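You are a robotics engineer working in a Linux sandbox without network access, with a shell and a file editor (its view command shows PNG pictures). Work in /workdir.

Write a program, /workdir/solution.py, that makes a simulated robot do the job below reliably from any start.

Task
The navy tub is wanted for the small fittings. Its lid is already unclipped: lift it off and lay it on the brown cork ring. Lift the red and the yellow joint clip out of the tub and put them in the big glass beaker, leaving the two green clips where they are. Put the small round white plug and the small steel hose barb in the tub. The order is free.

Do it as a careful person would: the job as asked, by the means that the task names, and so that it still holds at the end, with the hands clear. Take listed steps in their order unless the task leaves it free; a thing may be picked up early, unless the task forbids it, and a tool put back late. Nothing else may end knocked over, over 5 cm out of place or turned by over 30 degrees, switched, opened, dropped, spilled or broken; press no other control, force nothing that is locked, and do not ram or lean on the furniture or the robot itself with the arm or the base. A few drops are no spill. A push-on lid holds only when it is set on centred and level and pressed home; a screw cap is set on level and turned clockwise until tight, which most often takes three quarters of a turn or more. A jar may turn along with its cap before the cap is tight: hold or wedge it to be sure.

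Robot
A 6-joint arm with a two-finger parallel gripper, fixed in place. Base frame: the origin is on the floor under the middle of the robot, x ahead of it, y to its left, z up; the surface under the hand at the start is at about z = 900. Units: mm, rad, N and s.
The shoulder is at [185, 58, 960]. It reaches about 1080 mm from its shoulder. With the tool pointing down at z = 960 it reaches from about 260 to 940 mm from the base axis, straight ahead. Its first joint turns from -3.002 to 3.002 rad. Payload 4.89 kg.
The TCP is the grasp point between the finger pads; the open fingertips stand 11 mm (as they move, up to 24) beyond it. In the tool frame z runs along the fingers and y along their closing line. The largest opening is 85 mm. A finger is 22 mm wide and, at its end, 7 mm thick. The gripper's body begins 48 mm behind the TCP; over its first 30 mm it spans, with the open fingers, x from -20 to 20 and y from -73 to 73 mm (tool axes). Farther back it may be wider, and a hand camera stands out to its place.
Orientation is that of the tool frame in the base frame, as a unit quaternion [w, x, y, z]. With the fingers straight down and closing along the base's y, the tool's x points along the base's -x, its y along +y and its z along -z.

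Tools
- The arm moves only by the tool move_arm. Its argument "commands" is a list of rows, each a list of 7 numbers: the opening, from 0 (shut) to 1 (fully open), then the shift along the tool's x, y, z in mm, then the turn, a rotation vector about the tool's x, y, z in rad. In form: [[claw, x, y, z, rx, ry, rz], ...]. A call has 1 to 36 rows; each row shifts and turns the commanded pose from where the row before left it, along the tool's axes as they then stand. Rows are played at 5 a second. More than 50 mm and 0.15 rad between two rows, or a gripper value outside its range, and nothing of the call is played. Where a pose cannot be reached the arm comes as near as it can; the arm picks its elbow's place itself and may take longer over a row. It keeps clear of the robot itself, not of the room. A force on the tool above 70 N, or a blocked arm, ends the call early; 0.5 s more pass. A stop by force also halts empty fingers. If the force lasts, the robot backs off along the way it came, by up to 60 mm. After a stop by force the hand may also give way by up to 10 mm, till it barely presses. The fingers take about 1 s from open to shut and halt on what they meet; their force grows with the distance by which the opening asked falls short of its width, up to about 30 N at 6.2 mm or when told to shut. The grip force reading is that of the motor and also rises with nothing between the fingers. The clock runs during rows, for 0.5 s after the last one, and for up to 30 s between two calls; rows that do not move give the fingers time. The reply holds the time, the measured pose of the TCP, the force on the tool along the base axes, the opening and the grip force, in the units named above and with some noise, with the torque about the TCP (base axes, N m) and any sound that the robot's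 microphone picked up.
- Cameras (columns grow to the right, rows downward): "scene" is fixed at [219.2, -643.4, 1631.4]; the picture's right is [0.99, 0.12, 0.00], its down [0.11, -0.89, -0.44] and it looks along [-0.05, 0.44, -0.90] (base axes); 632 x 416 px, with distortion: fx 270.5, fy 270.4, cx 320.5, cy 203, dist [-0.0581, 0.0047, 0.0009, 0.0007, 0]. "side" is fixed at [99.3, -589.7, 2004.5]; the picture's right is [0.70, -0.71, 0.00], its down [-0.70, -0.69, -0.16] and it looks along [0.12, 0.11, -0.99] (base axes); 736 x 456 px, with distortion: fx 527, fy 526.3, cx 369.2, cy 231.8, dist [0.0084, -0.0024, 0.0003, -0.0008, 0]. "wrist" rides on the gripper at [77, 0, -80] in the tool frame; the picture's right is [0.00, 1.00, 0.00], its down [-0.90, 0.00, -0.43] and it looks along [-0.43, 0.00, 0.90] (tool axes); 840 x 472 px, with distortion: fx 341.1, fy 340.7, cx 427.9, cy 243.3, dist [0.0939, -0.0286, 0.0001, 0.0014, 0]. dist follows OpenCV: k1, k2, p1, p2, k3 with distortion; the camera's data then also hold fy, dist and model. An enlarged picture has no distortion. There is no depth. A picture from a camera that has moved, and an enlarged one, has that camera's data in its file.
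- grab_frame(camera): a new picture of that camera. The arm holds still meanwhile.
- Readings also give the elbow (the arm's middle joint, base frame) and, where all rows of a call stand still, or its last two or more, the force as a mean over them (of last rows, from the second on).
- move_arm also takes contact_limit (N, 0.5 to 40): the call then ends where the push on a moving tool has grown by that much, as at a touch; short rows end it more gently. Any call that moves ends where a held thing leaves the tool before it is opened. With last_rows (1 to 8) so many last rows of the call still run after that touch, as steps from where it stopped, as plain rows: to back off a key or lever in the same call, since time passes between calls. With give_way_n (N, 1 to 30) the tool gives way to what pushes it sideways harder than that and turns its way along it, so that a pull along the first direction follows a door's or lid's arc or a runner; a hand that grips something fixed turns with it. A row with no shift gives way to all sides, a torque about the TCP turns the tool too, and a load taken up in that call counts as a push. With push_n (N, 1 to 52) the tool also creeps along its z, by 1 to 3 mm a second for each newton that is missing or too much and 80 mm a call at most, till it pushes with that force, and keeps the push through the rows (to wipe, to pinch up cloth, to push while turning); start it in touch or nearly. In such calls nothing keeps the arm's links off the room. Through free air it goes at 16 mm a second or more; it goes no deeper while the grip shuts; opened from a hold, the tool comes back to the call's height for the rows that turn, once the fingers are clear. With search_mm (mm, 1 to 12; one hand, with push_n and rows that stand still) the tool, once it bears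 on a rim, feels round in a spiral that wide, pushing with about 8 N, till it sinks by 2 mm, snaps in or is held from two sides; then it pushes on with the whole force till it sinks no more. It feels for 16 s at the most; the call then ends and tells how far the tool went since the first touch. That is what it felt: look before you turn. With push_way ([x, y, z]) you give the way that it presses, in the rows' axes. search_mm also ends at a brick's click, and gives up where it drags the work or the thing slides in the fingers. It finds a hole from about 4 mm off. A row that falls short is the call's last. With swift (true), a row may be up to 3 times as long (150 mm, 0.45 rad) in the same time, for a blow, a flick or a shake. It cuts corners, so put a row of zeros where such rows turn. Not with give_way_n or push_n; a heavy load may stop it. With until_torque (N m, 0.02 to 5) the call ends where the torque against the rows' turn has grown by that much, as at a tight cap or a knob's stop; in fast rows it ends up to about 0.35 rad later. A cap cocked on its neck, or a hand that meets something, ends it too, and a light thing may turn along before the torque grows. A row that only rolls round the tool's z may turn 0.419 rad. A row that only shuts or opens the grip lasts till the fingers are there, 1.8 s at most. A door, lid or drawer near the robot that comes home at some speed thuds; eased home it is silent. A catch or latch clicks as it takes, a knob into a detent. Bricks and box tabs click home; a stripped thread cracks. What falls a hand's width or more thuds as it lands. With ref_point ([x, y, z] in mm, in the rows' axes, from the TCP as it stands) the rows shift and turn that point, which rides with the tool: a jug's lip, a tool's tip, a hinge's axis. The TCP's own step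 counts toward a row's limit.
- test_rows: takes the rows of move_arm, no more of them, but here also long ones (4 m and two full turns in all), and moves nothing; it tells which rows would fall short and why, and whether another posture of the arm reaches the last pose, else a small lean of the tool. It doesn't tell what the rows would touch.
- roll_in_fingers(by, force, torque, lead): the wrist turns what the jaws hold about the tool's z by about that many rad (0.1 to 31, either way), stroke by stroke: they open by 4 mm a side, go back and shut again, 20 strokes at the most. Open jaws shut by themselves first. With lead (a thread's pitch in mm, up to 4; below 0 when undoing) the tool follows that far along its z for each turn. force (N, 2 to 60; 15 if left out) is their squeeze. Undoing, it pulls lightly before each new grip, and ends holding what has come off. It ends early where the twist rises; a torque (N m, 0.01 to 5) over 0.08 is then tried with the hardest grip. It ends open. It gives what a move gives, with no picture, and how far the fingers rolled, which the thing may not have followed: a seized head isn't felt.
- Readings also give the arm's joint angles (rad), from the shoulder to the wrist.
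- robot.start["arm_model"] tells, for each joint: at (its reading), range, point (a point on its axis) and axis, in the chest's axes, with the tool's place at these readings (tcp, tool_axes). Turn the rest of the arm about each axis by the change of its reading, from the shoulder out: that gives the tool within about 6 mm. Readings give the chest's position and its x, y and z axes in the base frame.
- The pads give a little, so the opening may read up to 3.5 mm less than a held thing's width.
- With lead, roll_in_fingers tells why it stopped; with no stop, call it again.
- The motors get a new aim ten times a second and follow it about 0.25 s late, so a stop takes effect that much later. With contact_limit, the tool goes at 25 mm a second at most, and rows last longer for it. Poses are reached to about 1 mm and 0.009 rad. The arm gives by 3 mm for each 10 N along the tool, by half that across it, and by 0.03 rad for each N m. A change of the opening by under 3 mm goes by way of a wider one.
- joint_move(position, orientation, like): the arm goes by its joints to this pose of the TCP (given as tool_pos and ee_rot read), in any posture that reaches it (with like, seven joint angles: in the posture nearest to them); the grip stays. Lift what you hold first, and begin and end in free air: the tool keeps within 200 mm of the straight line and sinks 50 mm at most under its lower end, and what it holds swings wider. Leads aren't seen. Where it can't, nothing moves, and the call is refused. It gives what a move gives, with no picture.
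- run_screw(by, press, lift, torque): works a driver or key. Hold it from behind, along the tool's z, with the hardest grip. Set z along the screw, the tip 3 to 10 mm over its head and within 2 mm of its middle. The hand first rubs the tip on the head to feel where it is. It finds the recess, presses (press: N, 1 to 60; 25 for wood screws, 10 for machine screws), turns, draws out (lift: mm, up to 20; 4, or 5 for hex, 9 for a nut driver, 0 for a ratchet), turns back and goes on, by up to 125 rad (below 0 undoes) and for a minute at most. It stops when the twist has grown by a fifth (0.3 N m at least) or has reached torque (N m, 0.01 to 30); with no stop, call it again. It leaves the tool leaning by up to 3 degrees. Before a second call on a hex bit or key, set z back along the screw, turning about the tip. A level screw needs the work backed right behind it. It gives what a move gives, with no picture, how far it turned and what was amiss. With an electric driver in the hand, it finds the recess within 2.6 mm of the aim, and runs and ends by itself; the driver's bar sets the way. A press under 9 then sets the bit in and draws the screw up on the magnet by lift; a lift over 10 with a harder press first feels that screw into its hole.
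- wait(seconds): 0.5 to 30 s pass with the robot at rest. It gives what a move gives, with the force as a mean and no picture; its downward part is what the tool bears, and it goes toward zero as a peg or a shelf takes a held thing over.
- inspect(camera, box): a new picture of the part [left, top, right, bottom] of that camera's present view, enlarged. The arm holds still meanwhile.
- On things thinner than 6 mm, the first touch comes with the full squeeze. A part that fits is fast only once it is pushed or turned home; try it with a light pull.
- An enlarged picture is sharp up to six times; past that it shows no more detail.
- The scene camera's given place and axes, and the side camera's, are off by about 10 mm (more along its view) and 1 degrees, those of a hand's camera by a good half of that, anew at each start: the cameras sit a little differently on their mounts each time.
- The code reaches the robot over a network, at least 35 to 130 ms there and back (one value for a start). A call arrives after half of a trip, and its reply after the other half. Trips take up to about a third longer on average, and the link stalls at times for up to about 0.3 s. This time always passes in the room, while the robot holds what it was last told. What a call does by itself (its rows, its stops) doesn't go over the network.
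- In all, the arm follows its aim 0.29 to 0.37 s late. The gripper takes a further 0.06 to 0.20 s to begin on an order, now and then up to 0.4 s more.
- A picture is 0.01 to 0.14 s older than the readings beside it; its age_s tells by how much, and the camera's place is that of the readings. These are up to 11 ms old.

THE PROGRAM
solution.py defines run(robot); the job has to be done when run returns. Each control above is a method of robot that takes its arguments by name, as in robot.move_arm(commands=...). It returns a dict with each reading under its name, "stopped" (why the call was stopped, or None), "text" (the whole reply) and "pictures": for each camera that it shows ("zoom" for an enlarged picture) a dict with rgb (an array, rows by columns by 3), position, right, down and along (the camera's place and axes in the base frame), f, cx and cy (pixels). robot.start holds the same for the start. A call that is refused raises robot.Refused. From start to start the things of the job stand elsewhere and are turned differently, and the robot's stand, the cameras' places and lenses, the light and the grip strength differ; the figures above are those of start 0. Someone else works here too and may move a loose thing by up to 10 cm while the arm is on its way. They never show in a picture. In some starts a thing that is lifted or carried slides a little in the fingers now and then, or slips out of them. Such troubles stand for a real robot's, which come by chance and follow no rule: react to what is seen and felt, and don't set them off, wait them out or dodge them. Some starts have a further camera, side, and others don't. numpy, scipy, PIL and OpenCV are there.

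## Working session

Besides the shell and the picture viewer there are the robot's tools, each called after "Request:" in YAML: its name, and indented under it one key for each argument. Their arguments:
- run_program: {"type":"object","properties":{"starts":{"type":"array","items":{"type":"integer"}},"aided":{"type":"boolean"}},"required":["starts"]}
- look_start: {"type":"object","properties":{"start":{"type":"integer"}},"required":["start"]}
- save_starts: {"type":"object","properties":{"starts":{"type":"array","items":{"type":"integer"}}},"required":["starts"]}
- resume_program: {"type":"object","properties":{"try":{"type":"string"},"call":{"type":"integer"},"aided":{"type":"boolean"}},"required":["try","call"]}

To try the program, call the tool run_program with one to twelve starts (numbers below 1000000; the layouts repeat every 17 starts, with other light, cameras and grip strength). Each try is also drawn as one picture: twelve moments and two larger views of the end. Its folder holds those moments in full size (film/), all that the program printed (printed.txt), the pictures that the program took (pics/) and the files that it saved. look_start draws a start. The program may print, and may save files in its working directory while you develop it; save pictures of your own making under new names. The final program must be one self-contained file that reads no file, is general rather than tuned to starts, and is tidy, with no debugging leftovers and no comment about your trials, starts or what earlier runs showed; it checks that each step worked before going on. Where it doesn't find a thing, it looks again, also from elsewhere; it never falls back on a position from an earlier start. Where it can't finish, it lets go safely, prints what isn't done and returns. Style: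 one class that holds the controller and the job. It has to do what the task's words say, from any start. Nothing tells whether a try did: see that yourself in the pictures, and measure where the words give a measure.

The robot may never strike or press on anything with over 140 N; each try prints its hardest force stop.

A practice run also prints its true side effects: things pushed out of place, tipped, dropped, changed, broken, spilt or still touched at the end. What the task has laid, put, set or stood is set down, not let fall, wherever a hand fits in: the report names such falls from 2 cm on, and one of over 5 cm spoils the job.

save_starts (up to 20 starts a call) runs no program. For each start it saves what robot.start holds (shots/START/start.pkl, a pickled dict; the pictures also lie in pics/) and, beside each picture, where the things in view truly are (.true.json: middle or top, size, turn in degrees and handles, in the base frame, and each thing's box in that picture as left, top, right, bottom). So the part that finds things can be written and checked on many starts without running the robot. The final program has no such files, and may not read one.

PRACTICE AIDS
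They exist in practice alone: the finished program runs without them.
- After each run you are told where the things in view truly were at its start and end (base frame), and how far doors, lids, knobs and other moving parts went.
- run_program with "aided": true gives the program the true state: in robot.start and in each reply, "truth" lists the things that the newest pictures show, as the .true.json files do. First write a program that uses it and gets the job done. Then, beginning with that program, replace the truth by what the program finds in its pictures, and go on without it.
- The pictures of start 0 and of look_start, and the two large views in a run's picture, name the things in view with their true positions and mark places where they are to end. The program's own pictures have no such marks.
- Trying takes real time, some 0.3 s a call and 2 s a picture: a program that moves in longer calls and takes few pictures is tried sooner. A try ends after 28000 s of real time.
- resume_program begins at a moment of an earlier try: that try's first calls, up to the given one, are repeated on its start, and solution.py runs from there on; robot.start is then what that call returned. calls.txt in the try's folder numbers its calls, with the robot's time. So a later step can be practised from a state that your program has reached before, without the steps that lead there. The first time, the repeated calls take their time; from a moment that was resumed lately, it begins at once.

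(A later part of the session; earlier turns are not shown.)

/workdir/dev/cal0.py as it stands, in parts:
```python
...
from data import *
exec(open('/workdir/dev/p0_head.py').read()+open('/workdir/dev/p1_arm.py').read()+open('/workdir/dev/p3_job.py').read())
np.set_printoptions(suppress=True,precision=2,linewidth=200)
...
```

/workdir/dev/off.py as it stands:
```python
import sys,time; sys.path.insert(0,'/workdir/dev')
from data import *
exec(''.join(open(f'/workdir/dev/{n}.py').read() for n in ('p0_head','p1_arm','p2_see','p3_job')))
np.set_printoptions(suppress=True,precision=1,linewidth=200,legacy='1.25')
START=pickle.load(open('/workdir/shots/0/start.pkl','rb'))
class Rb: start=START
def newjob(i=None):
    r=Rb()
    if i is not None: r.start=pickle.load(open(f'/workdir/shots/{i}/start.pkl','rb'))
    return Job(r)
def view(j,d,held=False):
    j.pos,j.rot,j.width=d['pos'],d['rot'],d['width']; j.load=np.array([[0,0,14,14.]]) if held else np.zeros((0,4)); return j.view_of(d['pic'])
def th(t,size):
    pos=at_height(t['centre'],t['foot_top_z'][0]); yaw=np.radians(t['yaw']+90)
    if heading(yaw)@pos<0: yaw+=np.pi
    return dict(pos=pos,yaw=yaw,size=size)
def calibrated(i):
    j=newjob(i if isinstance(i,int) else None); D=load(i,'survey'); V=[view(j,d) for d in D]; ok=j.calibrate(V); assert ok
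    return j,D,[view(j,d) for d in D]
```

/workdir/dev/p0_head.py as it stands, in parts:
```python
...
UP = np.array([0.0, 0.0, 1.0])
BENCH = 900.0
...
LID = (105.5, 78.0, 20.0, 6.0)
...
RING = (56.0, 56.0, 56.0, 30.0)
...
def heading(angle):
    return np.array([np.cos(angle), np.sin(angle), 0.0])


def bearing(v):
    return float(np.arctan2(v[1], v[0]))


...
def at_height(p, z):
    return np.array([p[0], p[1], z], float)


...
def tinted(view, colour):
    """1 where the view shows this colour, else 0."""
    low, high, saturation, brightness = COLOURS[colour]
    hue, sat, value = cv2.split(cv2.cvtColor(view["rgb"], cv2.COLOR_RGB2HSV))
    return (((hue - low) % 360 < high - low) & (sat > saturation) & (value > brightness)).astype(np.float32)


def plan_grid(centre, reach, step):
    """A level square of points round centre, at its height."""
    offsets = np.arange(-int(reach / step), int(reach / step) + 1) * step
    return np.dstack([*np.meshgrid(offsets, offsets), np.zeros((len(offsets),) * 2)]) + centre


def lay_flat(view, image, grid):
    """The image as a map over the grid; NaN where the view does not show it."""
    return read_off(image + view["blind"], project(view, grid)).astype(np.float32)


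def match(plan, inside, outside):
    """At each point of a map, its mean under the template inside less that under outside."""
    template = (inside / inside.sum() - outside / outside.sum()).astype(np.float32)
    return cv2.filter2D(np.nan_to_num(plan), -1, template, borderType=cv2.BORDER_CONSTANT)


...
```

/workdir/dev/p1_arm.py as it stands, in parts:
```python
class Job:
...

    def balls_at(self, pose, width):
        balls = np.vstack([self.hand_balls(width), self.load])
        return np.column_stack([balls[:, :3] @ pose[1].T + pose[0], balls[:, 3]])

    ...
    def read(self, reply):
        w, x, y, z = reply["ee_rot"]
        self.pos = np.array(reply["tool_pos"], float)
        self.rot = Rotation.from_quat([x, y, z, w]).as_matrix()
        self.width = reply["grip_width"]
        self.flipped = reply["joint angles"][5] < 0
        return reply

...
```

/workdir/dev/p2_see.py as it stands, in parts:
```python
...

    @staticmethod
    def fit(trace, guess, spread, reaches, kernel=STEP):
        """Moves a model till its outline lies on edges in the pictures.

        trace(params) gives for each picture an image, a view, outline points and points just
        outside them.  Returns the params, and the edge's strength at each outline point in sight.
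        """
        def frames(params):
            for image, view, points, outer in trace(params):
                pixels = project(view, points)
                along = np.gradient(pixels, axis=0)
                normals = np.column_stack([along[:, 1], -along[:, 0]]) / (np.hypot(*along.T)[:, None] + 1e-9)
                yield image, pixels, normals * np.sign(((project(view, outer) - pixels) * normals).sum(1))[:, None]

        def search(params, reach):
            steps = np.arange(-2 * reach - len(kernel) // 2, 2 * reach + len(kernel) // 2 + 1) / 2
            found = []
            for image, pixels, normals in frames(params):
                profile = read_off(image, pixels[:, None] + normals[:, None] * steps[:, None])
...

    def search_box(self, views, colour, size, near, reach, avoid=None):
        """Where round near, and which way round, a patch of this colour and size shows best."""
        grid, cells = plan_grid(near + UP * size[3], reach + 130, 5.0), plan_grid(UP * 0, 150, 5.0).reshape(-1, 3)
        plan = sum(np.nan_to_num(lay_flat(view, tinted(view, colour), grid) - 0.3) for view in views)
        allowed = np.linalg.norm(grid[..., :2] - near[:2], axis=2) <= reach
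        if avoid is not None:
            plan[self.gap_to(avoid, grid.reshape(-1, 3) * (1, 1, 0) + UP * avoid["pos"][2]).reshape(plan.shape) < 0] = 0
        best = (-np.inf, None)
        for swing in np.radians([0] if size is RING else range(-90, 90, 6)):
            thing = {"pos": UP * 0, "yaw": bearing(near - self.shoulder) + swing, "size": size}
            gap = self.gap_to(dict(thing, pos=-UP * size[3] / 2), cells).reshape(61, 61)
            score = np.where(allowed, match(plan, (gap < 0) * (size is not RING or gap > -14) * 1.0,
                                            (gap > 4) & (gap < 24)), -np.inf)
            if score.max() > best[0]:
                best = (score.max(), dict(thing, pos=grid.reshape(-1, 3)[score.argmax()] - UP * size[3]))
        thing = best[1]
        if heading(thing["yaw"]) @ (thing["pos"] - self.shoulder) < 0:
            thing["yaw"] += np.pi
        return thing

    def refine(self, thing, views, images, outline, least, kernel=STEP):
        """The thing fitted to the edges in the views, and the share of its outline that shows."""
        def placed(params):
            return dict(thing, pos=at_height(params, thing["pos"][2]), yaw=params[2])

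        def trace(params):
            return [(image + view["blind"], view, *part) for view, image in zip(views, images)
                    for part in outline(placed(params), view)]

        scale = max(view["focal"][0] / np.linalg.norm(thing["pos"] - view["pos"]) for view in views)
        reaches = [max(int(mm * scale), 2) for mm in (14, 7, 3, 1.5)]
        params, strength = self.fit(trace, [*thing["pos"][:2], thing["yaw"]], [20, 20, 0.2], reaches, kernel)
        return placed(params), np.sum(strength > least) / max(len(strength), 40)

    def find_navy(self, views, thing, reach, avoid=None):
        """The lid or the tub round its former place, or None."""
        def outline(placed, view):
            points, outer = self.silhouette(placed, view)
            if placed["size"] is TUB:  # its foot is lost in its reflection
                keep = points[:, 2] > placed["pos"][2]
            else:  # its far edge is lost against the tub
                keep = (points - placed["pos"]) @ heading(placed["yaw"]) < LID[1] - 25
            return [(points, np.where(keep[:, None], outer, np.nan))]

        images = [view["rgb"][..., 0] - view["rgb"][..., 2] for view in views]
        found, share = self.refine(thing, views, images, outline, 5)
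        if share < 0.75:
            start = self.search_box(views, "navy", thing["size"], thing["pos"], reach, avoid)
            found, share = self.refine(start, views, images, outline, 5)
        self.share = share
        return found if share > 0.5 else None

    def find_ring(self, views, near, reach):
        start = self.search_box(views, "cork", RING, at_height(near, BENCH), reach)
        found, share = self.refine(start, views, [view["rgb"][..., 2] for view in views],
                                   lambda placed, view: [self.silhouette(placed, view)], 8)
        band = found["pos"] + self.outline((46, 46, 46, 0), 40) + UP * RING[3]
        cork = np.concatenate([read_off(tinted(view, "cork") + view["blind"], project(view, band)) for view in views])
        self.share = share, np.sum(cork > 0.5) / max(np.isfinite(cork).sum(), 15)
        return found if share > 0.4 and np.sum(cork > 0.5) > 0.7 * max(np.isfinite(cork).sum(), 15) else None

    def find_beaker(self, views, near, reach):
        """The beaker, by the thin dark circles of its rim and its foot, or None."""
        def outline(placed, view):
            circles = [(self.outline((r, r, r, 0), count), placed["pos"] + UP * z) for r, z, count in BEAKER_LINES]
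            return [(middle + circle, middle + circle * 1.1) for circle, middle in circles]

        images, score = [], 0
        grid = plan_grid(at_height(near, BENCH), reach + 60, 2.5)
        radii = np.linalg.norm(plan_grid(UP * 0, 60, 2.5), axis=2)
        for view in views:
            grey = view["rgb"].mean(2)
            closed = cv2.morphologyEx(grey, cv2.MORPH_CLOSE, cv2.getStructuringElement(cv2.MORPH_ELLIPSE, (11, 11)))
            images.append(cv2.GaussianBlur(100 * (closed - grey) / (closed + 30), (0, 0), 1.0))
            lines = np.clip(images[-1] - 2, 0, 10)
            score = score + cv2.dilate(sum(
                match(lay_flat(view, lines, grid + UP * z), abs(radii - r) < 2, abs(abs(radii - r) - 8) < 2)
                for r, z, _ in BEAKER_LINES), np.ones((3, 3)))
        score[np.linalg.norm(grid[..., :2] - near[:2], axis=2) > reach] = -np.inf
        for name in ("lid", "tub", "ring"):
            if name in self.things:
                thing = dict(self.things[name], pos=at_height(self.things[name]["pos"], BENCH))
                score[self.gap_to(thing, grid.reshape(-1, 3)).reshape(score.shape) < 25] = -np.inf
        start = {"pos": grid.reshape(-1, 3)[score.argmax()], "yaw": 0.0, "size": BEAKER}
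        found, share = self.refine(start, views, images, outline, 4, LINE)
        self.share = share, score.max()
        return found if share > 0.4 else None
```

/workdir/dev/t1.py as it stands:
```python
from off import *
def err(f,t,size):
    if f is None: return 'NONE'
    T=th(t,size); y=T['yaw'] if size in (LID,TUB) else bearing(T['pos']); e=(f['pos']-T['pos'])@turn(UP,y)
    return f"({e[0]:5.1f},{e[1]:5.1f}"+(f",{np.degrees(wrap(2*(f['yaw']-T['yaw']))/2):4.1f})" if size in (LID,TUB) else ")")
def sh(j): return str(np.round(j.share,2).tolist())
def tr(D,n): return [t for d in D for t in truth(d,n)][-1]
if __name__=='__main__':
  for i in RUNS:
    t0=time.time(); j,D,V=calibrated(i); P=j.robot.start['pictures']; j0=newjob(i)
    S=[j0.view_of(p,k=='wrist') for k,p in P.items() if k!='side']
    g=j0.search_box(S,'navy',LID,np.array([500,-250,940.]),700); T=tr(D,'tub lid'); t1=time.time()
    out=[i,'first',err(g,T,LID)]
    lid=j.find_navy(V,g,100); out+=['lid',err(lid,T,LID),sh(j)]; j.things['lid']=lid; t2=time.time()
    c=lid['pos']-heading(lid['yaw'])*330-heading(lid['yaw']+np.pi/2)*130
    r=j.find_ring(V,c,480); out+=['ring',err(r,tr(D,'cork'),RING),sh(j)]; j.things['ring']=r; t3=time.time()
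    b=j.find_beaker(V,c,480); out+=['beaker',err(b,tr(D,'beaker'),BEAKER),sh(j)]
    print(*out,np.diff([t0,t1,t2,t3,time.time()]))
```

View /workdir/dev/t.png

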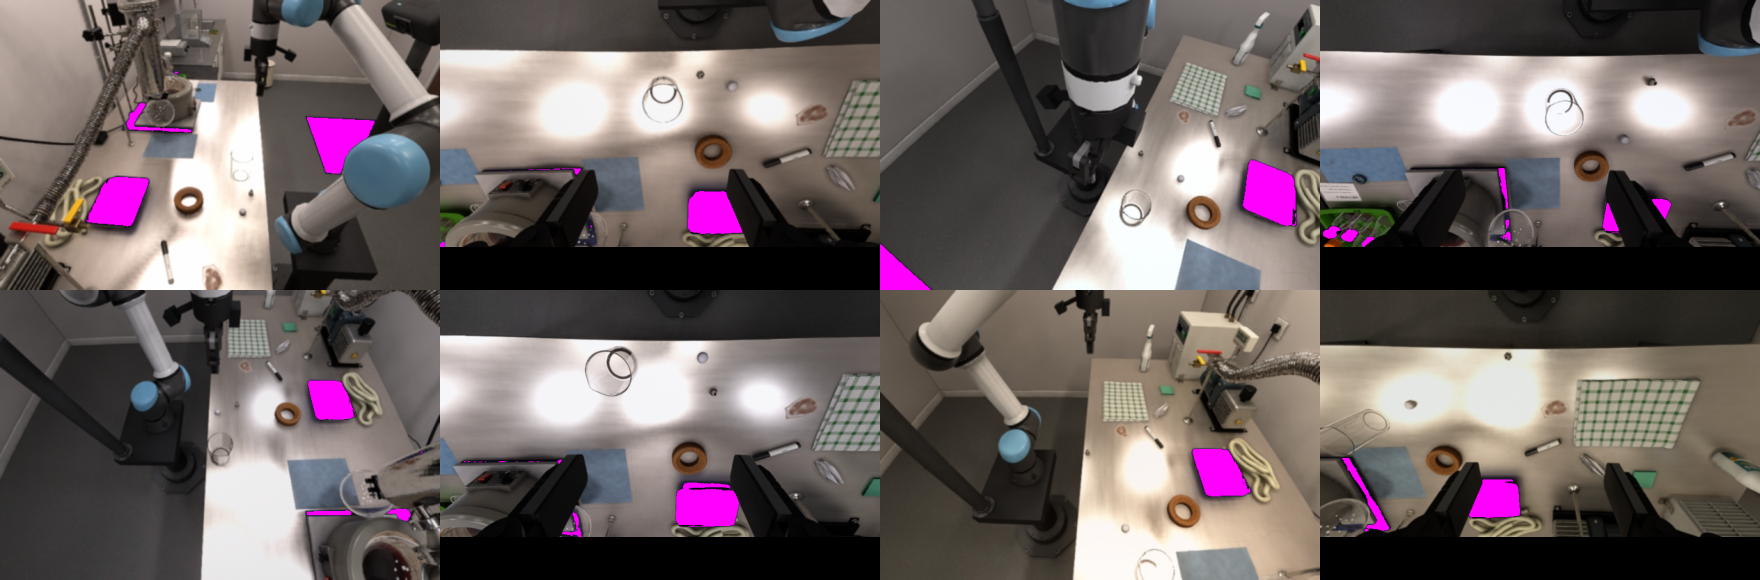

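```bash
cd /workdir && python3 - <<'E'
s=open('dev/p2_see.py').read()
a=s.index("    def search_box("); b=s.index("    def refine(")
s=s[:a]+'''    def search_box(self, views, colour, thing, reach, avoid=None):
        """The thing shifted, and turned by up to 45 degrees, to where a patch of its colour fits it best."""
        size = thing["size"]
        grid, cells = plan_grid(thing["pos"] + UP * size[3], reach + 130, 5.0), plan_grid(UP * 0, 150, 5.0)
        plan = sum(np.nan_to_num(lay_flat(view, tinted(view, colour), grid) - 0.3) for view in views)
        if avoid is not None:
            plan[self.gap_aside(avoid, grid) < 0] = 0
        allowed, best = np.linalg.norm(grid[..., :2] - thing["pos"][:2], axis=2) <= reach, (-np.inf, None)
        for yaw in thing["yaw"] + np.radians([0] if size is RING else range(-45, 46, 5)):
            gap = self.gap_aside({"pos": UP * 0, "yaw": yaw, "size": size}, cells)
            inside = (gap < 0) & (gap > (-24 if size is RING else -np.inf))
            score = np.where(allowed, match(plan, inside, (gap > 4) & (gap < 24)), -np.inf)
            if score.max() > best[0]:
                best = (score.max(), dict(thing, pos=grid.reshape(-1, 3)[score.argmax()] - UP * size[3], yaw=yaw))
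        return best[1]

'''+s[b:]
s=s.replace('''        if share < 0.75:
            start = self.search_box(views, "navy", thing["size"], thing["pos"], reach, avoid)
            found, share = self.refine(start, views, images, outline, 5)
''','''        for swing in (0, np.pi / 2):
            if share < 0.8:
                start = self.search_box(views, "navy", dict(thing, yaw=thing["yaw"] + swing), reach, avoid)
                found, share = max((found, share), self.refine(start, views, images, outline, 5), key=lambda f: f[1])
''')
s=s.replace('''self.search_box(views, "cork", RING, at_height(near, BENCH), reach)''','''self.search_box(views, "cork", {"pos": at_height(near, BENCH), "yaw": 0.0, "size": RING}, reach)''')
s=s.replace('''                thing = dict(self.things[name], pos=at_height(self.things[name]["pos"], BENCH))
                score[self.gap_to(thing, grid.reshape(-1, 3)).reshape(score.shape) < 25] = -np.inf
''','''                score[self.gap_aside(self.things[name], grid) < 25] = -np.inf
''')
open('dev/p2_see.py','w').write(s)
s=open('dev/p1_arm.py').read()
a=s.index("    @staticmethod\n    def gap_to("); b=s.index("    def balls_at(")
s=s[:a]+'''    @staticmethod
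    def gap_aside(thing, points):
        """Level distances from points to a thing's outline; below zero inside it."""
        length, width, corner, _ = thing["size"]
        d = points - thing["pos"]
        x = np.abs(d @ heading(thing["yaw"] + np.pi / 2)) - length + corner
        y = np.abs(d @ heading(thing["yaw"])) - width + corner
        return np.hypot(np.maximum(x, 0), np.maximum(y, 0)) + np.minimum(np.maximum(x, y), 0) - corner

    def gap_to(self, thing, points, hollow=False):
        """Distances from points to an upright thing, or to its walls alone."""
        flat, height = self.gap_aside(thing, points), points[:, 2] - thing["pos"][2]
        if hollow:
            flat = np.abs(flat + 1.5) - 1.5
        over = np.maximum(height - thing["size"][3], -height)
        return np.hypot(np.maximum(flat, 0), np.maximum(over, 0)) + np.minimum(np.maximum(flat, over), 0)

'''+s[b:]
open('dev/p1_arm.py','w').write(s)
s=open('dev/t1.py').read()
s=s.replace("g=j0.search_box(S,'navy',LID,np.array([500,-250,940.]),700)","g=j0.search_box(S,'navy',dict(pos=np.array([500,-250,940.]),yaw=0,size=RING[:3]+(6,)),700); g=j0.search_box(S,'navy',dict(pos=g['pos'],yaw=bearing(g['pos']-j.shoulder),size=LID),60)")
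s=s.replace("size=RING[:3]+(6,)","size=(90,90,90,6)")
open('dev/t1.py','w').write(s)
E
cd dev && python3 t1.py
```

```text
0 first (-10.6,-13.4, 3.3) lid ( -3.0,  1.3,-0.5) 1.0 ring ( -2.6,  1.9) [0.83, 1.0] beaker ( -3.2,  2.4) [0.87, 11.43] [0.4 0.2 0.4 0.9]
1 first (-16.3,-13.4,-2.3) lid (  4.0, -0.1, 0.4) 1.0 ring (  1.3,  0.4) [0.99, 1.0] beaker (  2.3,  0.6) [0.89, 26.57] [0.4 0.4 0.4 0.4]
2 first ( -4.0,  5.0,-3.1) lid ( -1.0,  2.1,-0.0) 1.0 ring ( -3.5,  1.3) [1.0, 1.0] beaker (  1.0,  0.3) [1.0, 29.71] [0.4 0.2 0.3 0.3]
3 first ( -2.8,  8.5,-0.5) lid ( -5.9, -1.4, 0.2) 0.94 ring (  0.0, -1.2) [1.0, 1.0] beaker (  1.4,  1.1) [0.9, 27.15] [0.3 0.2 0.3 0.4]
4 first (  7.1, -2.8,-1.9) lid ( -1.8,  2.6,-0.0) 1.0 ring ( -4.3,  2.4) [1.0, 1.0] beaker (  0.0, -0.5) [1.0, 28.94] [0.3 0.1 0.3 0.4]
5 first ( -3.5,  0.7,-1.7) lid ( -0.9,  2.9, 0.1) 1.0 ring ( -5.8,  3.1) [0.98, 1.0] beaker ( -0.3, -0.1) [0.9, 17.24] [0.3 0.1 0.3 0.3]
6 first ( 10.6,  7.8,-1.1) lid (  1.3,  4.8, 0.2) 1.0 ring (  1.4,  5.2) [0.7, 1.0] beaker ( -2.5,  4.2) [0.93, 28.91] [0.3 0.1 0.3 0.4]
7 first (  3.5, -6.4,-2.7) lid ( -2.0,  4.4,-0.0) 1.0 ring ( -5.0,  4.0) [0.98, 1.0] beaker (  0.4,  2.2) [0.92, 11.33] [0.3 0.1 0.3 0.4]
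8 first ( 11.0,-10.0,-3.8) lid ( -5.4,  3.6, 0.1) 1.0 ring ( -8.1,  2.6) [1.0, 1.0] beaker ( -3.0,  2.1) [0.98, 20.39] [0.4 0.2 0.3 0.4]
9 first ( -7.1, -2.8,-1.6) lid (  1.0,  2.5, 0.3) 1.0 ring ( -2.7,  1.6) [1.0, 1.0] beaker ( -3.2,  0.4) [0.97, 16.0] [0.4 0.2 0.4 0.4]
10 first (  6.0, -5.0, 0.7) lid ( -1.5,  0.3,-0.2) 1.0 ring ( -4.9,  0.8) [1.0, 1.0] beaker ( -3.6,  0.7) [0.95, 20.11] [0.4 0.2 0.3 0.5]
11 first ( -4.0,  5.0, 2.1) lid ( -8.5,  5.6, 0.0) 0.98 ring (-12.3,  3.8) [1.0, 1.0] beaker ( -4.2,  3.0) [0.85, 16.59] [0.4 0.2 0.4 0.5]
12 first (-14.0,-10.0, 0.0) lid (-13.3, -2.9, 0.2) 0.96 ring ( -7.1, -2.0) [1.0, 1.0] beaker ( -1.9, -2.3) [0.92, 32.18] [0.4 0.2 0.4 0.5]
13 first ( -5.7,  4.2,-1.9) lid (  1.3,  2.3,-0.1) 1.0 ring ( -2.7,  1.7) [1.0, 1.0] beaker (  0.9,  2.3) [0.85, 18.97] [0.4 0.2 0.5 0.4]
14 first ( 26.0, 20.0, 2.9) lid (-10.3,  0.9, 0.2) 1.0 ring (-11.5, -1.5) [1.0, 1.0] beaker ( -1.9,  0.4) [0.89, 23.13] [0.5 0.4 0.4 0.5]
15 first ( 11.3,  1.4, 1.3) lid (  3.7, -0.1, 0.2) 1.0 ring (  1.2,  0.6) [0.71, 1.0] beaker (  2.3, -2.8) [0.99, 15.25] [0.4 0.2 0.4 0.5]
16 first ( -5.7, -2.8, 3.4) lid ( -3.8,  6.8, 0.4) 0.91 ring ( -6.6,  4.9) [0.99, 1.0] beaker ( -3.8,  7.0) [0.91, 12.87] [0.5 0.2 0.4 0.5]
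```

```bash
cd /workdir && cat dev/p0_head.py
```

```text
"""Lay the tub's lid on the cork ring, move the red and the yellow clip into the
beaker, and put the plug and the hose barb in the tub.  Units: mm, rad, N, s."""

import cv2
import numpy as np
from scipy import ndimage, optimize
from scipy.spatial.transform import Rotation

UP = np.array([0.0, 0.0, 1.0])
BENCH = 900.0
FULL_OPEN = 85.0

# Sizes of the things: half length, half width, corner radius, height.
LID = (105.5, 78.0, 20.0, 6.0)
TUB = (103.5, 76.0, 18.0, 40.0)
TUB_FLOOR = 4.0
RING = (56.0, 56.0, 56.0, 30.0)
BEAKER = (44.5, 44.5, 44.5, 120.0)
BEAKER_BORE = 41.0
BEAKER_LINES = ((43.5, 119.0, 90), (34.0, 2.0, 40))  # its rim and its foot: radius, height, points
SMALL = {"red clip": (16.0, 18.0), "yellow clip": (16.0, 18.0), "green clip": (16.0, 18.0),
         "plug": (13.5, 20.0), "barb": (10.5, 26.0)}  # radius, height

# Fixed lab gear over the bench, as chains of balls: (behind the tub's place, left of it,
# height over the bench, radius).  The vacuum hose, its valves, and the evaporator.
GEAR = (((-118, -300, 579, 27), (-157, -175, 582, 27), (-146, -100, 551, 27), (-117, 0, 479, 27),
         (-83, 100, 404, 27), (-50, 200, 356, 27), (-37, 275, 332, 27)),
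        ((-140, 266, 355, 30), (-60, 310, 360, 45), (-40, 270, 0, 20)),
        ((-63, -430, 160, 75), (-63, -430, 600, 90)),
        ((-60, -640, 40, 170), (-60, -640, 160, 150)))

# The robot's own mast stops the first joint (wrist drawn in, wrist far out); its head is a ball.
MAST_STOP = (-1.83, -1.915)
HEAD = (-70.0, -200.0, 1570.0, 188.0)

# Straight stretches of an open finger's outline in the tool frame: from, to, outward, points.
FINGER_EDGES = (((11, 43.5, 8.2), (11, 48.5, 8.2), (0, 0, 1), 14), ((11, 49.6, 6.5), (11, 49.6, 2.5), (0, 1, 0), 5),
                ((11, 53.3, -8), (11, 53.3, -23), (0, 1, 0), 10), ((6, 42.5, 10), (-3, 42.5, 10), (0, 0, 1), 10),
                ((-9.2, 42.5, 2), (-9.2, 42.5, -20), (-1, 0, 0), 16))

# Weights across an outline, in steps of half a pixel, that find a rising edge and a line.
STEP = np.array([-0.5, -0.5, 0, 0, 0, 0.5, 0.5])
LINE = np.array([0.3, 0.4, 0.3])

# Hue from and to (degrees), least saturation, least brightness.
COLOURS = {"navy": (212, 265, 0.45, 18), "cork": (10, 33, 0.5, 25), "red clip": (-22, 11, 0.58, 40),
           "yellow clip": (34, 62, 0.66, 40), "green clip": (85, 160, 0.36, 22)}

PINCH_DEPTH = 16.0  # how far the pads reach over the lid's edge
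PINCH_OPEN = 26.0


class Trouble(Exception):
    """A step did not work; the job looks again and tries anew."""


def unit(v):
    return np.asarray(v, float) / np.linalg.norm(v)


def heading(angle):
    return np.array([np.cos(angle), np.sin(angle), 0.0])


def bearing(v):
    return float(np.arctan2(v[1], v[0]))


def wrap(angle):
    return (angle + np.pi) % (2 * np.pi) - np.pi


def turn(axis, angle):
    return Rotation.from_rotvec(np.asarray(axis, float) * angle).as_matrix()


def at_height(p, z):
    return np.array([p[0], p[1], z], float)


def apart(a, b):
    return float(np.hypot(a[0] - b[0], a[1] - b[1]))


def tip_reach(width):
    """How far the fingertips stand beyond the TCP at this opening."""
    return np.sqrt(57.5 ** 2 - (width / 2 - 5.7) ** 2) - 33.0


def project(view, points):
    """The pixels of points in a view; NaN behind the camera."""
    d = (points - view["pos"]) @ view["rot"]
    xy = d[..., :2] / np.where(d[..., 2:] > 5, d[..., 2:], np.nan)
    r = np.minimum((xy ** 2).sum(-1, keepdims=True), 3.0)
    k1, k2, p1, p2, k3 = view["dist"]
    skew = np.array([p2, p1])
    bent = xy * (1 + k1 * r + k2 * r ** 2 + k3 * r ** 3 + 2 * (xy @ skew)[..., None]) + r * skew
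    return view["centre"] + view["focal"] * bent


def tinted(view, colour):
    """1 where the view shows this colour, else 0."""
    low, high, saturation, brightness = COLOURS[colour]
    hue, sat, value = cv2.split(cv2.cvtColor(view["rgb"], cv2.COLOR_RGB2HSV))
    return (((hue - low) % 360 < high - low) & (sat > saturation) & (value > brightness)).astype(np.float32)


def plan_grid(centre, reach, step):
    """A level square of points round centre, at its height."""
    offsets = np.arange(-int(reach / step), int(reach / step) + 1) * step
    return np.dstack([*np.meshgrid(offsets, offsets), np.zeros((len(offsets),) * 2)]) + centre


def lay_flat(view, image, grid):
    """The image as a map over the grid; NaN where the view does not show it."""
    return read_off(image + view["blind"], project(view, grid)).astype(np.float32)


def match(plan, inside, outside):
    """At each point of a map, its mean under the template inside less that under outside."""
    template = (inside / inside.sum() - outside / outside.sum()).astype(np.float32)
    return cv2.filter2D(np.nan_to_num(plan), -1, template, borderType=cv2.BORDER_CONSTANT)


def read_off(image, pixels):
    """The image's values at these pixels; NaN outside it."""
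    pixels = np.nan_to_num(pixels, nan=-9.0)
    return ndimage.map_coordinates(image, [pixels[..., 1], pixels[..., 0]], order=1, cval=np.nan)
```

```bash
cd /workdir && cat dev/p1_arm.py
```

```text
class Job:
    """The controller and the job.

    A pose is (position, rotation matrix).  A thing is a dict with "pos" (the middle of its
    underside), "yaw" (the way across its width) and "size" (as LID).
    """

    def __init__(self, robot):
        self.robot = robot
        self.read(robot.start)
        self.aim = (self.pos, self.rot)
        self.opening = self.width
        self.things = {}
        self.gear = np.zeros((0, 4))
        self.clutter = np.zeros((0, 2))
        self.load = np.zeros((0, 4))
        self.mount = np.zeros(6)
        model = robot.start["arm_model"]
        point, side = np.array(model["point"]), np.array(model["axis"][1])
        self.shoulder = np.array(robot.start["chest position"]) + point[0]
        self.side_step = (point[5] - point[0]) @ side
        self.upper_arm, self.forearm, self.wrist_link = (
            np.linalg.norm(np.cross(point[b] - point[a], side)) for a, b in ((1, 3), (3, 4), (4, 5)))
        self.hand_length = abs((np.array(model["tcp"]) - point[5]) @ np.array(model["axis"][6]))
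        self.joint_range = np.array(model["range"])

    # ------------------------------------------------------------------ the arm's shape

    def solve(self, pose, flipped):
        """Joint angles and balls (x, y, z, r) round the links, or None out of easy reach.

        With the wrist flipped, its first joint lies above a level tool instead of below it.
        """
        pos, rot = pose
        tool = rot[:, 2]
        centre = pos - tool * self.hand_length - self.shoulder
        distance = np.hypot(centre[0], centre[1])
        if distance < self.side_step + 40:
            return None
        q1 = bearing(centre) - np.arcsin(self.side_step / distance)
        out, left = heading(q1), heading(q1 + np.pi / 2)
        q5 = np.arccos(np.clip(tool @ left, -1, 1)) * (-1 if flipped else 1)
        if abs(np.sin(q5)) < 0.3:
            return None
        sink = (tool - left * (tool @ left)) / np.sin(q5)
        pitch = np.arctan2(-sink @ out, -sink[2])
        link = out * np.cos(pitch) - UP * np.sin(pitch)
        q6 = np.arctan2(np.cross(rot[:, 0], link) @ tool, -link @ rot[:, 0])
        wrist = centre - link * self.wrist_link
        a, b, x, z = self.upper_arm, self.forearm, wrist @ out, wrist[2]
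        bend = (x * x + z * z - a * a - b * b) / (2 * a * b)
        if abs(bend) > np.cos(0.3):
            return None
        q3 = np.arccos(bend)
        q2 = np.arctan2(x, z) - np.arctan2(b * np.sin(q3), a + b * bend)
        q4 = wrap(q2 + q3 - pitch - 1.8) + 1.8
        joints = np.array([wrap(q1), q2, 0.0, q3, q4, q5, q6])
        inside = np.abs(joints - self.joint_range.mean(1)) <= np.ptp(self.joint_range, axis=1) * 0.485
        if not inside.all() or joints[0] < MAST_STOP[int(x > 330)]:
            return None
        elbow = a * (out * np.sin(q2) + UP * np.cos(q2))
        corner = wrist - left * self.side_step
        links = np.vstack([np.linspace(centre, wrist - link * 20, 5),
                           np.linspace(wrist, corner - left * 15, 5), np.linspace(corner, elbow, 10)])
        links += self.shoulder
        if np.linalg.norm(links - HEAD[:3], axis=1).min() < HEAD[3]:
            return None
        return joints, np.column_stack([links, np.full(len(links), 44.0)])

    @staticmethod
    def hand_balls(width):
        """Balls round the fingers, the hand and its camera, in the tool frame."""
        half, tip = width / 2, tip_reach(width)
        swing = 0.7 - np.arcsin((half - 5.7) / 57.5) - 0.12
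        knuckle_y, knuckle_z = 30.6 + 31.7 * np.cos(swing), -83.5 + 31.7 * np.sin(swing)
        finger = [(7.5, half + 3.5, tip - 3.5, 3.7), (5.5, half + 7.5, tip - 13, 6), (5.5, half + 8, tip - 22, 6),
                  (5.5, half + 9, tip - 33, 6), (13, half + 8, tip - 44, 7), (7, half + 17, tip - 46, 7),
                  (7, half + 25.5, tip - 51, 7), (7, (half + 25.5 + knuckle_y) / 2, (tip - 51 + knuckle_z) / 2, 7),
                  (7, knuckle_y, knuckle_z, 7)]
        balls = [(x * i, y * j, z, r) for x, y, z, r in finger for i in (-1, 1) for j in (-1, 1)]
        balls += [(0, 0, -72, 24)] + [(0, 0, z, 39) for z in (-105, -130, -155, -185, -215, -245, -262)]
        balls += [(84, 0, -94, 26), (52, 0, -110, 16), (-50, 0, -100, 24)]
        return np.array(balls, float)

    @staticmethod
    def gap_aside(thing, points):
        """Level distances from points to a thing's outline; below zero inside it."""
        length, width, corner, _ = thing["size"]
        d = points - thing["pos"]
        x = np.abs(d @ heading(thing["yaw"] + np.pi / 2)) - length + corner
        y = np.abs(d @ heading(thing["yaw"])) - width + corner
        return np.hypot(np.maximum(x, 0), np.maximum(y, 0)) + np.minimum(np.maximum(x, y), 0) - corner

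    def gap_to(self, thing, points, hollow=False):
        """Distances from points to an upright thing, or to its walls alone."""
        flat, height = self.gap_aside(thing, points), points[:, 2] - thing["pos"][2]
        if hollow:
            flat = np.abs(flat + 1.5) - 1.5
        over = np.maximum(height - thing["size"][3], -height)
        return np.hypot(np.maximum(flat, 0), np.maximum(over, 0)) + np.minimum(np.maximum(flat, over), 0)

    def balls_at(self, pose, width):
        balls = np.vstack([self.hand_balls(width), self.load])
        return np.column_stack([balls[:, :3] @ pose[1].T + pose[0], balls[:, 3]])

    def clearance(self, poses, width, flipped, skip=(), wary=0.0):
        """The least gap between the robot with its load and the room over these poses.

        With wary, the beaker counts as that much wider, since someone may have moved it.
        """
        balls = []
        for pose in poses:
            arm = self.solve(pose, flipped)
            if arm is None:
                return -1000.0
            balls += [arm[1], self.balls_at(pose, width)]
        balls = np.vstack(balls)
        points, gaps = balls[:, :3], [np.full(len(balls), 1000.0)]
        for name, thing in self.things.items():
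            if name not in skip:
                if name == "beaker":
                    thing = dict(thing, size=np.add(thing["size"], (wary + 4, wary + 4, wary + 4, 0)))
                gaps.append(self.gap_to(thing, points, hollow=name == "tub"))
        if len(self.gear):
            gaps.append((np.linalg.norm(points[:, None] - self.gear[:, :3], axis=2) - self.gear[:, 3]).min(1))
        return float((np.min(gaps, axis=0) - balls[:, 3]).min())

    def upright(self, pos, swing=0.0):
        """The pose at pos with the fingers down, leaning only as far as the reach needs.

        With no swing about the vertical, the camera is on the robot's side.
        """
        radial = bearing(pos - self.shoulder)
        yaw = radial + swing
        rot = np.column_stack([-heading(yaw), heading(yaw + np.pi / 2), -UP])
        for lean in np.radians(np.arange(0, 45, 2)):
            for axis in (radial - np.pi / 2, radial + np.pi):
                pose = (np.array(pos, float), turn(heading(axis), lean) @ rot)
                arm = self.solve(pose, False)
                if arm is not None and arm[0][3] > 0.45:
                    return pose
        raise Trouble("a place is out of reach")

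    # ------------------------------------------------------------------ moving

    def read(self, reply):
        w, x, y, z = reply["ee_rot"]
        self.pos = np.array(reply["tool_pos"], float)
        self.rot = Rotation.from_quat([x, y, z, w]).as_matrix()
        self.width = reply["grip_width"]
        self.flipped = reply["joint angles"][5] < 0
        return reply

    @staticmethod
    def between(a, b, share):
        swing = Rotation.from_matrix(a[1].T @ b[1]).as_rotvec()
        return a[0] + (b[0] - a[0]) * share, a[1] @ turn(swing, share)

    def sample(self, way, step, ease=False):
        """Poses along the way, at most step apart; with ease, closer together at its ends."""
        lengths = [max(np.linalg.norm(b[0] - a[0]), 320 * Rotation.from_matrix(a[1].T @ b[1]).magnitude(), 1e-6)
                   for a, b in zip(way, way[1:])]
        marks = np.concatenate([[0], np.cumsum(lengths)])
        count = int(np.ceil(marks[-1] / step))
        strides = [0.3, 0.7] + [1] * max(count - 2, 0) + [0.6, 0.3, 0.1] if ease else [1] * count
        poses = []
        for s in np.cumsum(strides) / np.sum(strides) * marks[-1]:
            i = min(np.searchsorted(marks, s), len(lengths)) - 1
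            poses.append(self.between(way[i], way[i + 1], (s - marks[i]) / lengths[i]))
        return poses

    def play(self, poses, **limits):
        """Plays one row for each pose.  Returns why the arm stopped early, or None."""
        for first in range(0, len(poses), 36):
            rows = []
            for pos, rot in poses[first:first + 36]:
                shift = self.aim[1].T @ (pos - self.aim[0])
                swing = Rotation.from_matrix(self.aim[1].T @ rot).as_rotvec()
                rows.append([float(v) for v in (min(self.opening / FULL_OPEN, 1.0), *shift, *swing)])
                self.aim = (pos, rot)
            reply = self.read(self.robot.move_arm(commands=rows, **limits))
            stopped = reply["stopped"]
            if stopped or "out of reach" in reply["text"] or np.linalg.norm(self.pos - self.aim[0]) > 8:
                self.aim = (self.pos, self.rot)
                return stopped or "the arm fell short"
        return None

    def move(self, *way, step=40.0):
        stopped = self.play(self.sample([self.aim, *way], step, ease=True))
        if stopped:
            raise Trouble(stopped)

    def feel(self, *way, step=5.0, force=3.0):
        """Moves slowly and stops at a touch.  Returns how much of the way is left."""
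        self.play(self.sample([self.aim, *way], step), contact_limit=force)
        return float(np.linalg.norm(way[-1][0] - self.aim[0]))

    def grip(self, opening):
        self.opening = float(np.clip(opening, 0, FULL_OPEN))
        self.play([self.aim])

    def shifted(self, shift):
        return self.aim[0] + shift, self.aim[1]

    def route(self, goal, start=None, flipped=None, skip=()):
        """The way to goal with the best clearance, and that clearance.

        Ways are tried at several heights, straight or by the tub's front right corner,
        where the hose overhead is highest.
        """
        start = start or self.aim
        flipped = self.flipped if flipped is None else flipped
        ends = [self.solve(pose, flipped) for pose in (start, goal)]
        half = self.between(start, goal, 0.5)[1]
        middle = (start[0] + goal[0]) / 2
        vias = [middle] + ([self.gate] if len(self.gear) else [])
        options = []
        for via in vias:
            for height in BENCH + np.array([90.0, 140.0, 185.0]):
                pos, rot = at_height(via, max(height, middle[2] if via is middle else 0)), half
                if not flipped and all(ends):
                    try:
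                        rot = self.upright(pos)[1]
                    except Trouble:
                        continue
                    roll = (ends[0][0][6] + ends[1][0][6]) / 2 - self.solve((pos, rot), False)[0][6]
                    rot = rot @ turn(UP, roll)
                first, last = ((at_height(p, max(p[2], height)), r) for p, r in (start, goal))
                for way in ([(pos, rot), goal], [first, (pos, rot), goal], [(pos, rot), last, goal],
                            [first, (pos, rot), last, goal]):
                    length = sum(np.linalg.norm(b[0] - a[0]) for a, b in zip([start] + way, way))
                    options.append((length + height, way))
        best = (-np.inf, None, None)
        for _, way in sorted(options, key=lambda option: option[0]):
            poses = self.sample([start] + way, 30.0)[0 if ends[0] else 3:] or [goal]
            gap = self.clearance(poses, self.width, flipped, skip)
            score = min(gap, 18.0)
            if score > best[0] - 4:
                score += 4 * (self.clearance(poses, self.width, flipped, skip, wary=100.0) > min(gap, 8.0) - 1)
            if score > best[0] + 0.5:
                best = (score, way, gap)
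            if score >= 22:
                break
        return best[1:]

    def travel(self, goal, step=40.0, skip=()):
        way, gap = self.route(goal, skip=skip)
        if gap < np.clip(self.clearance([self.aim], self.width, self.flipped, skip) - 1, -30, 0):
            raise Trouble("there is no free way")
        self.move(*way, step=step)

    def change_posture(self, pose, flipped):
        """Goes by the joints to this pose, which flips the wrist over or back."""
        x, y, z, w = Rotation.from_matrix(pose[1]).as_quat()
        stopped = self.read(self.robot.joint_move(
            position=pose[0].tolist(), orientation=[float(v) for v in (w, x, y, z)],
            like=self.solve(pose, flipped)[0].tolist()))["stopped"]
        self.aim = (self.pos, self.rot) if stopped else pose
        if stopped or self.flipped != flipped:
            raise Trouble("the wrist did not turn over")

    def place_gear(self, tub):
        back, left = heading(tub["yaw"]), heading(tub["yaw"] + np.pi / 2)
        origin = at_height(tub["pos"], BENCH)
        balls = np.vstack([np.linspace(a, b, 6) for chain in GEAR for a, b in zip(chain, chain[1:])])
        self.gear = np.column_stack([origin + balls[:, :3] @ np.array([back, left, UP]), balls[:, 3]])
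        self.gate = origin - back * 90 - left * 110
```

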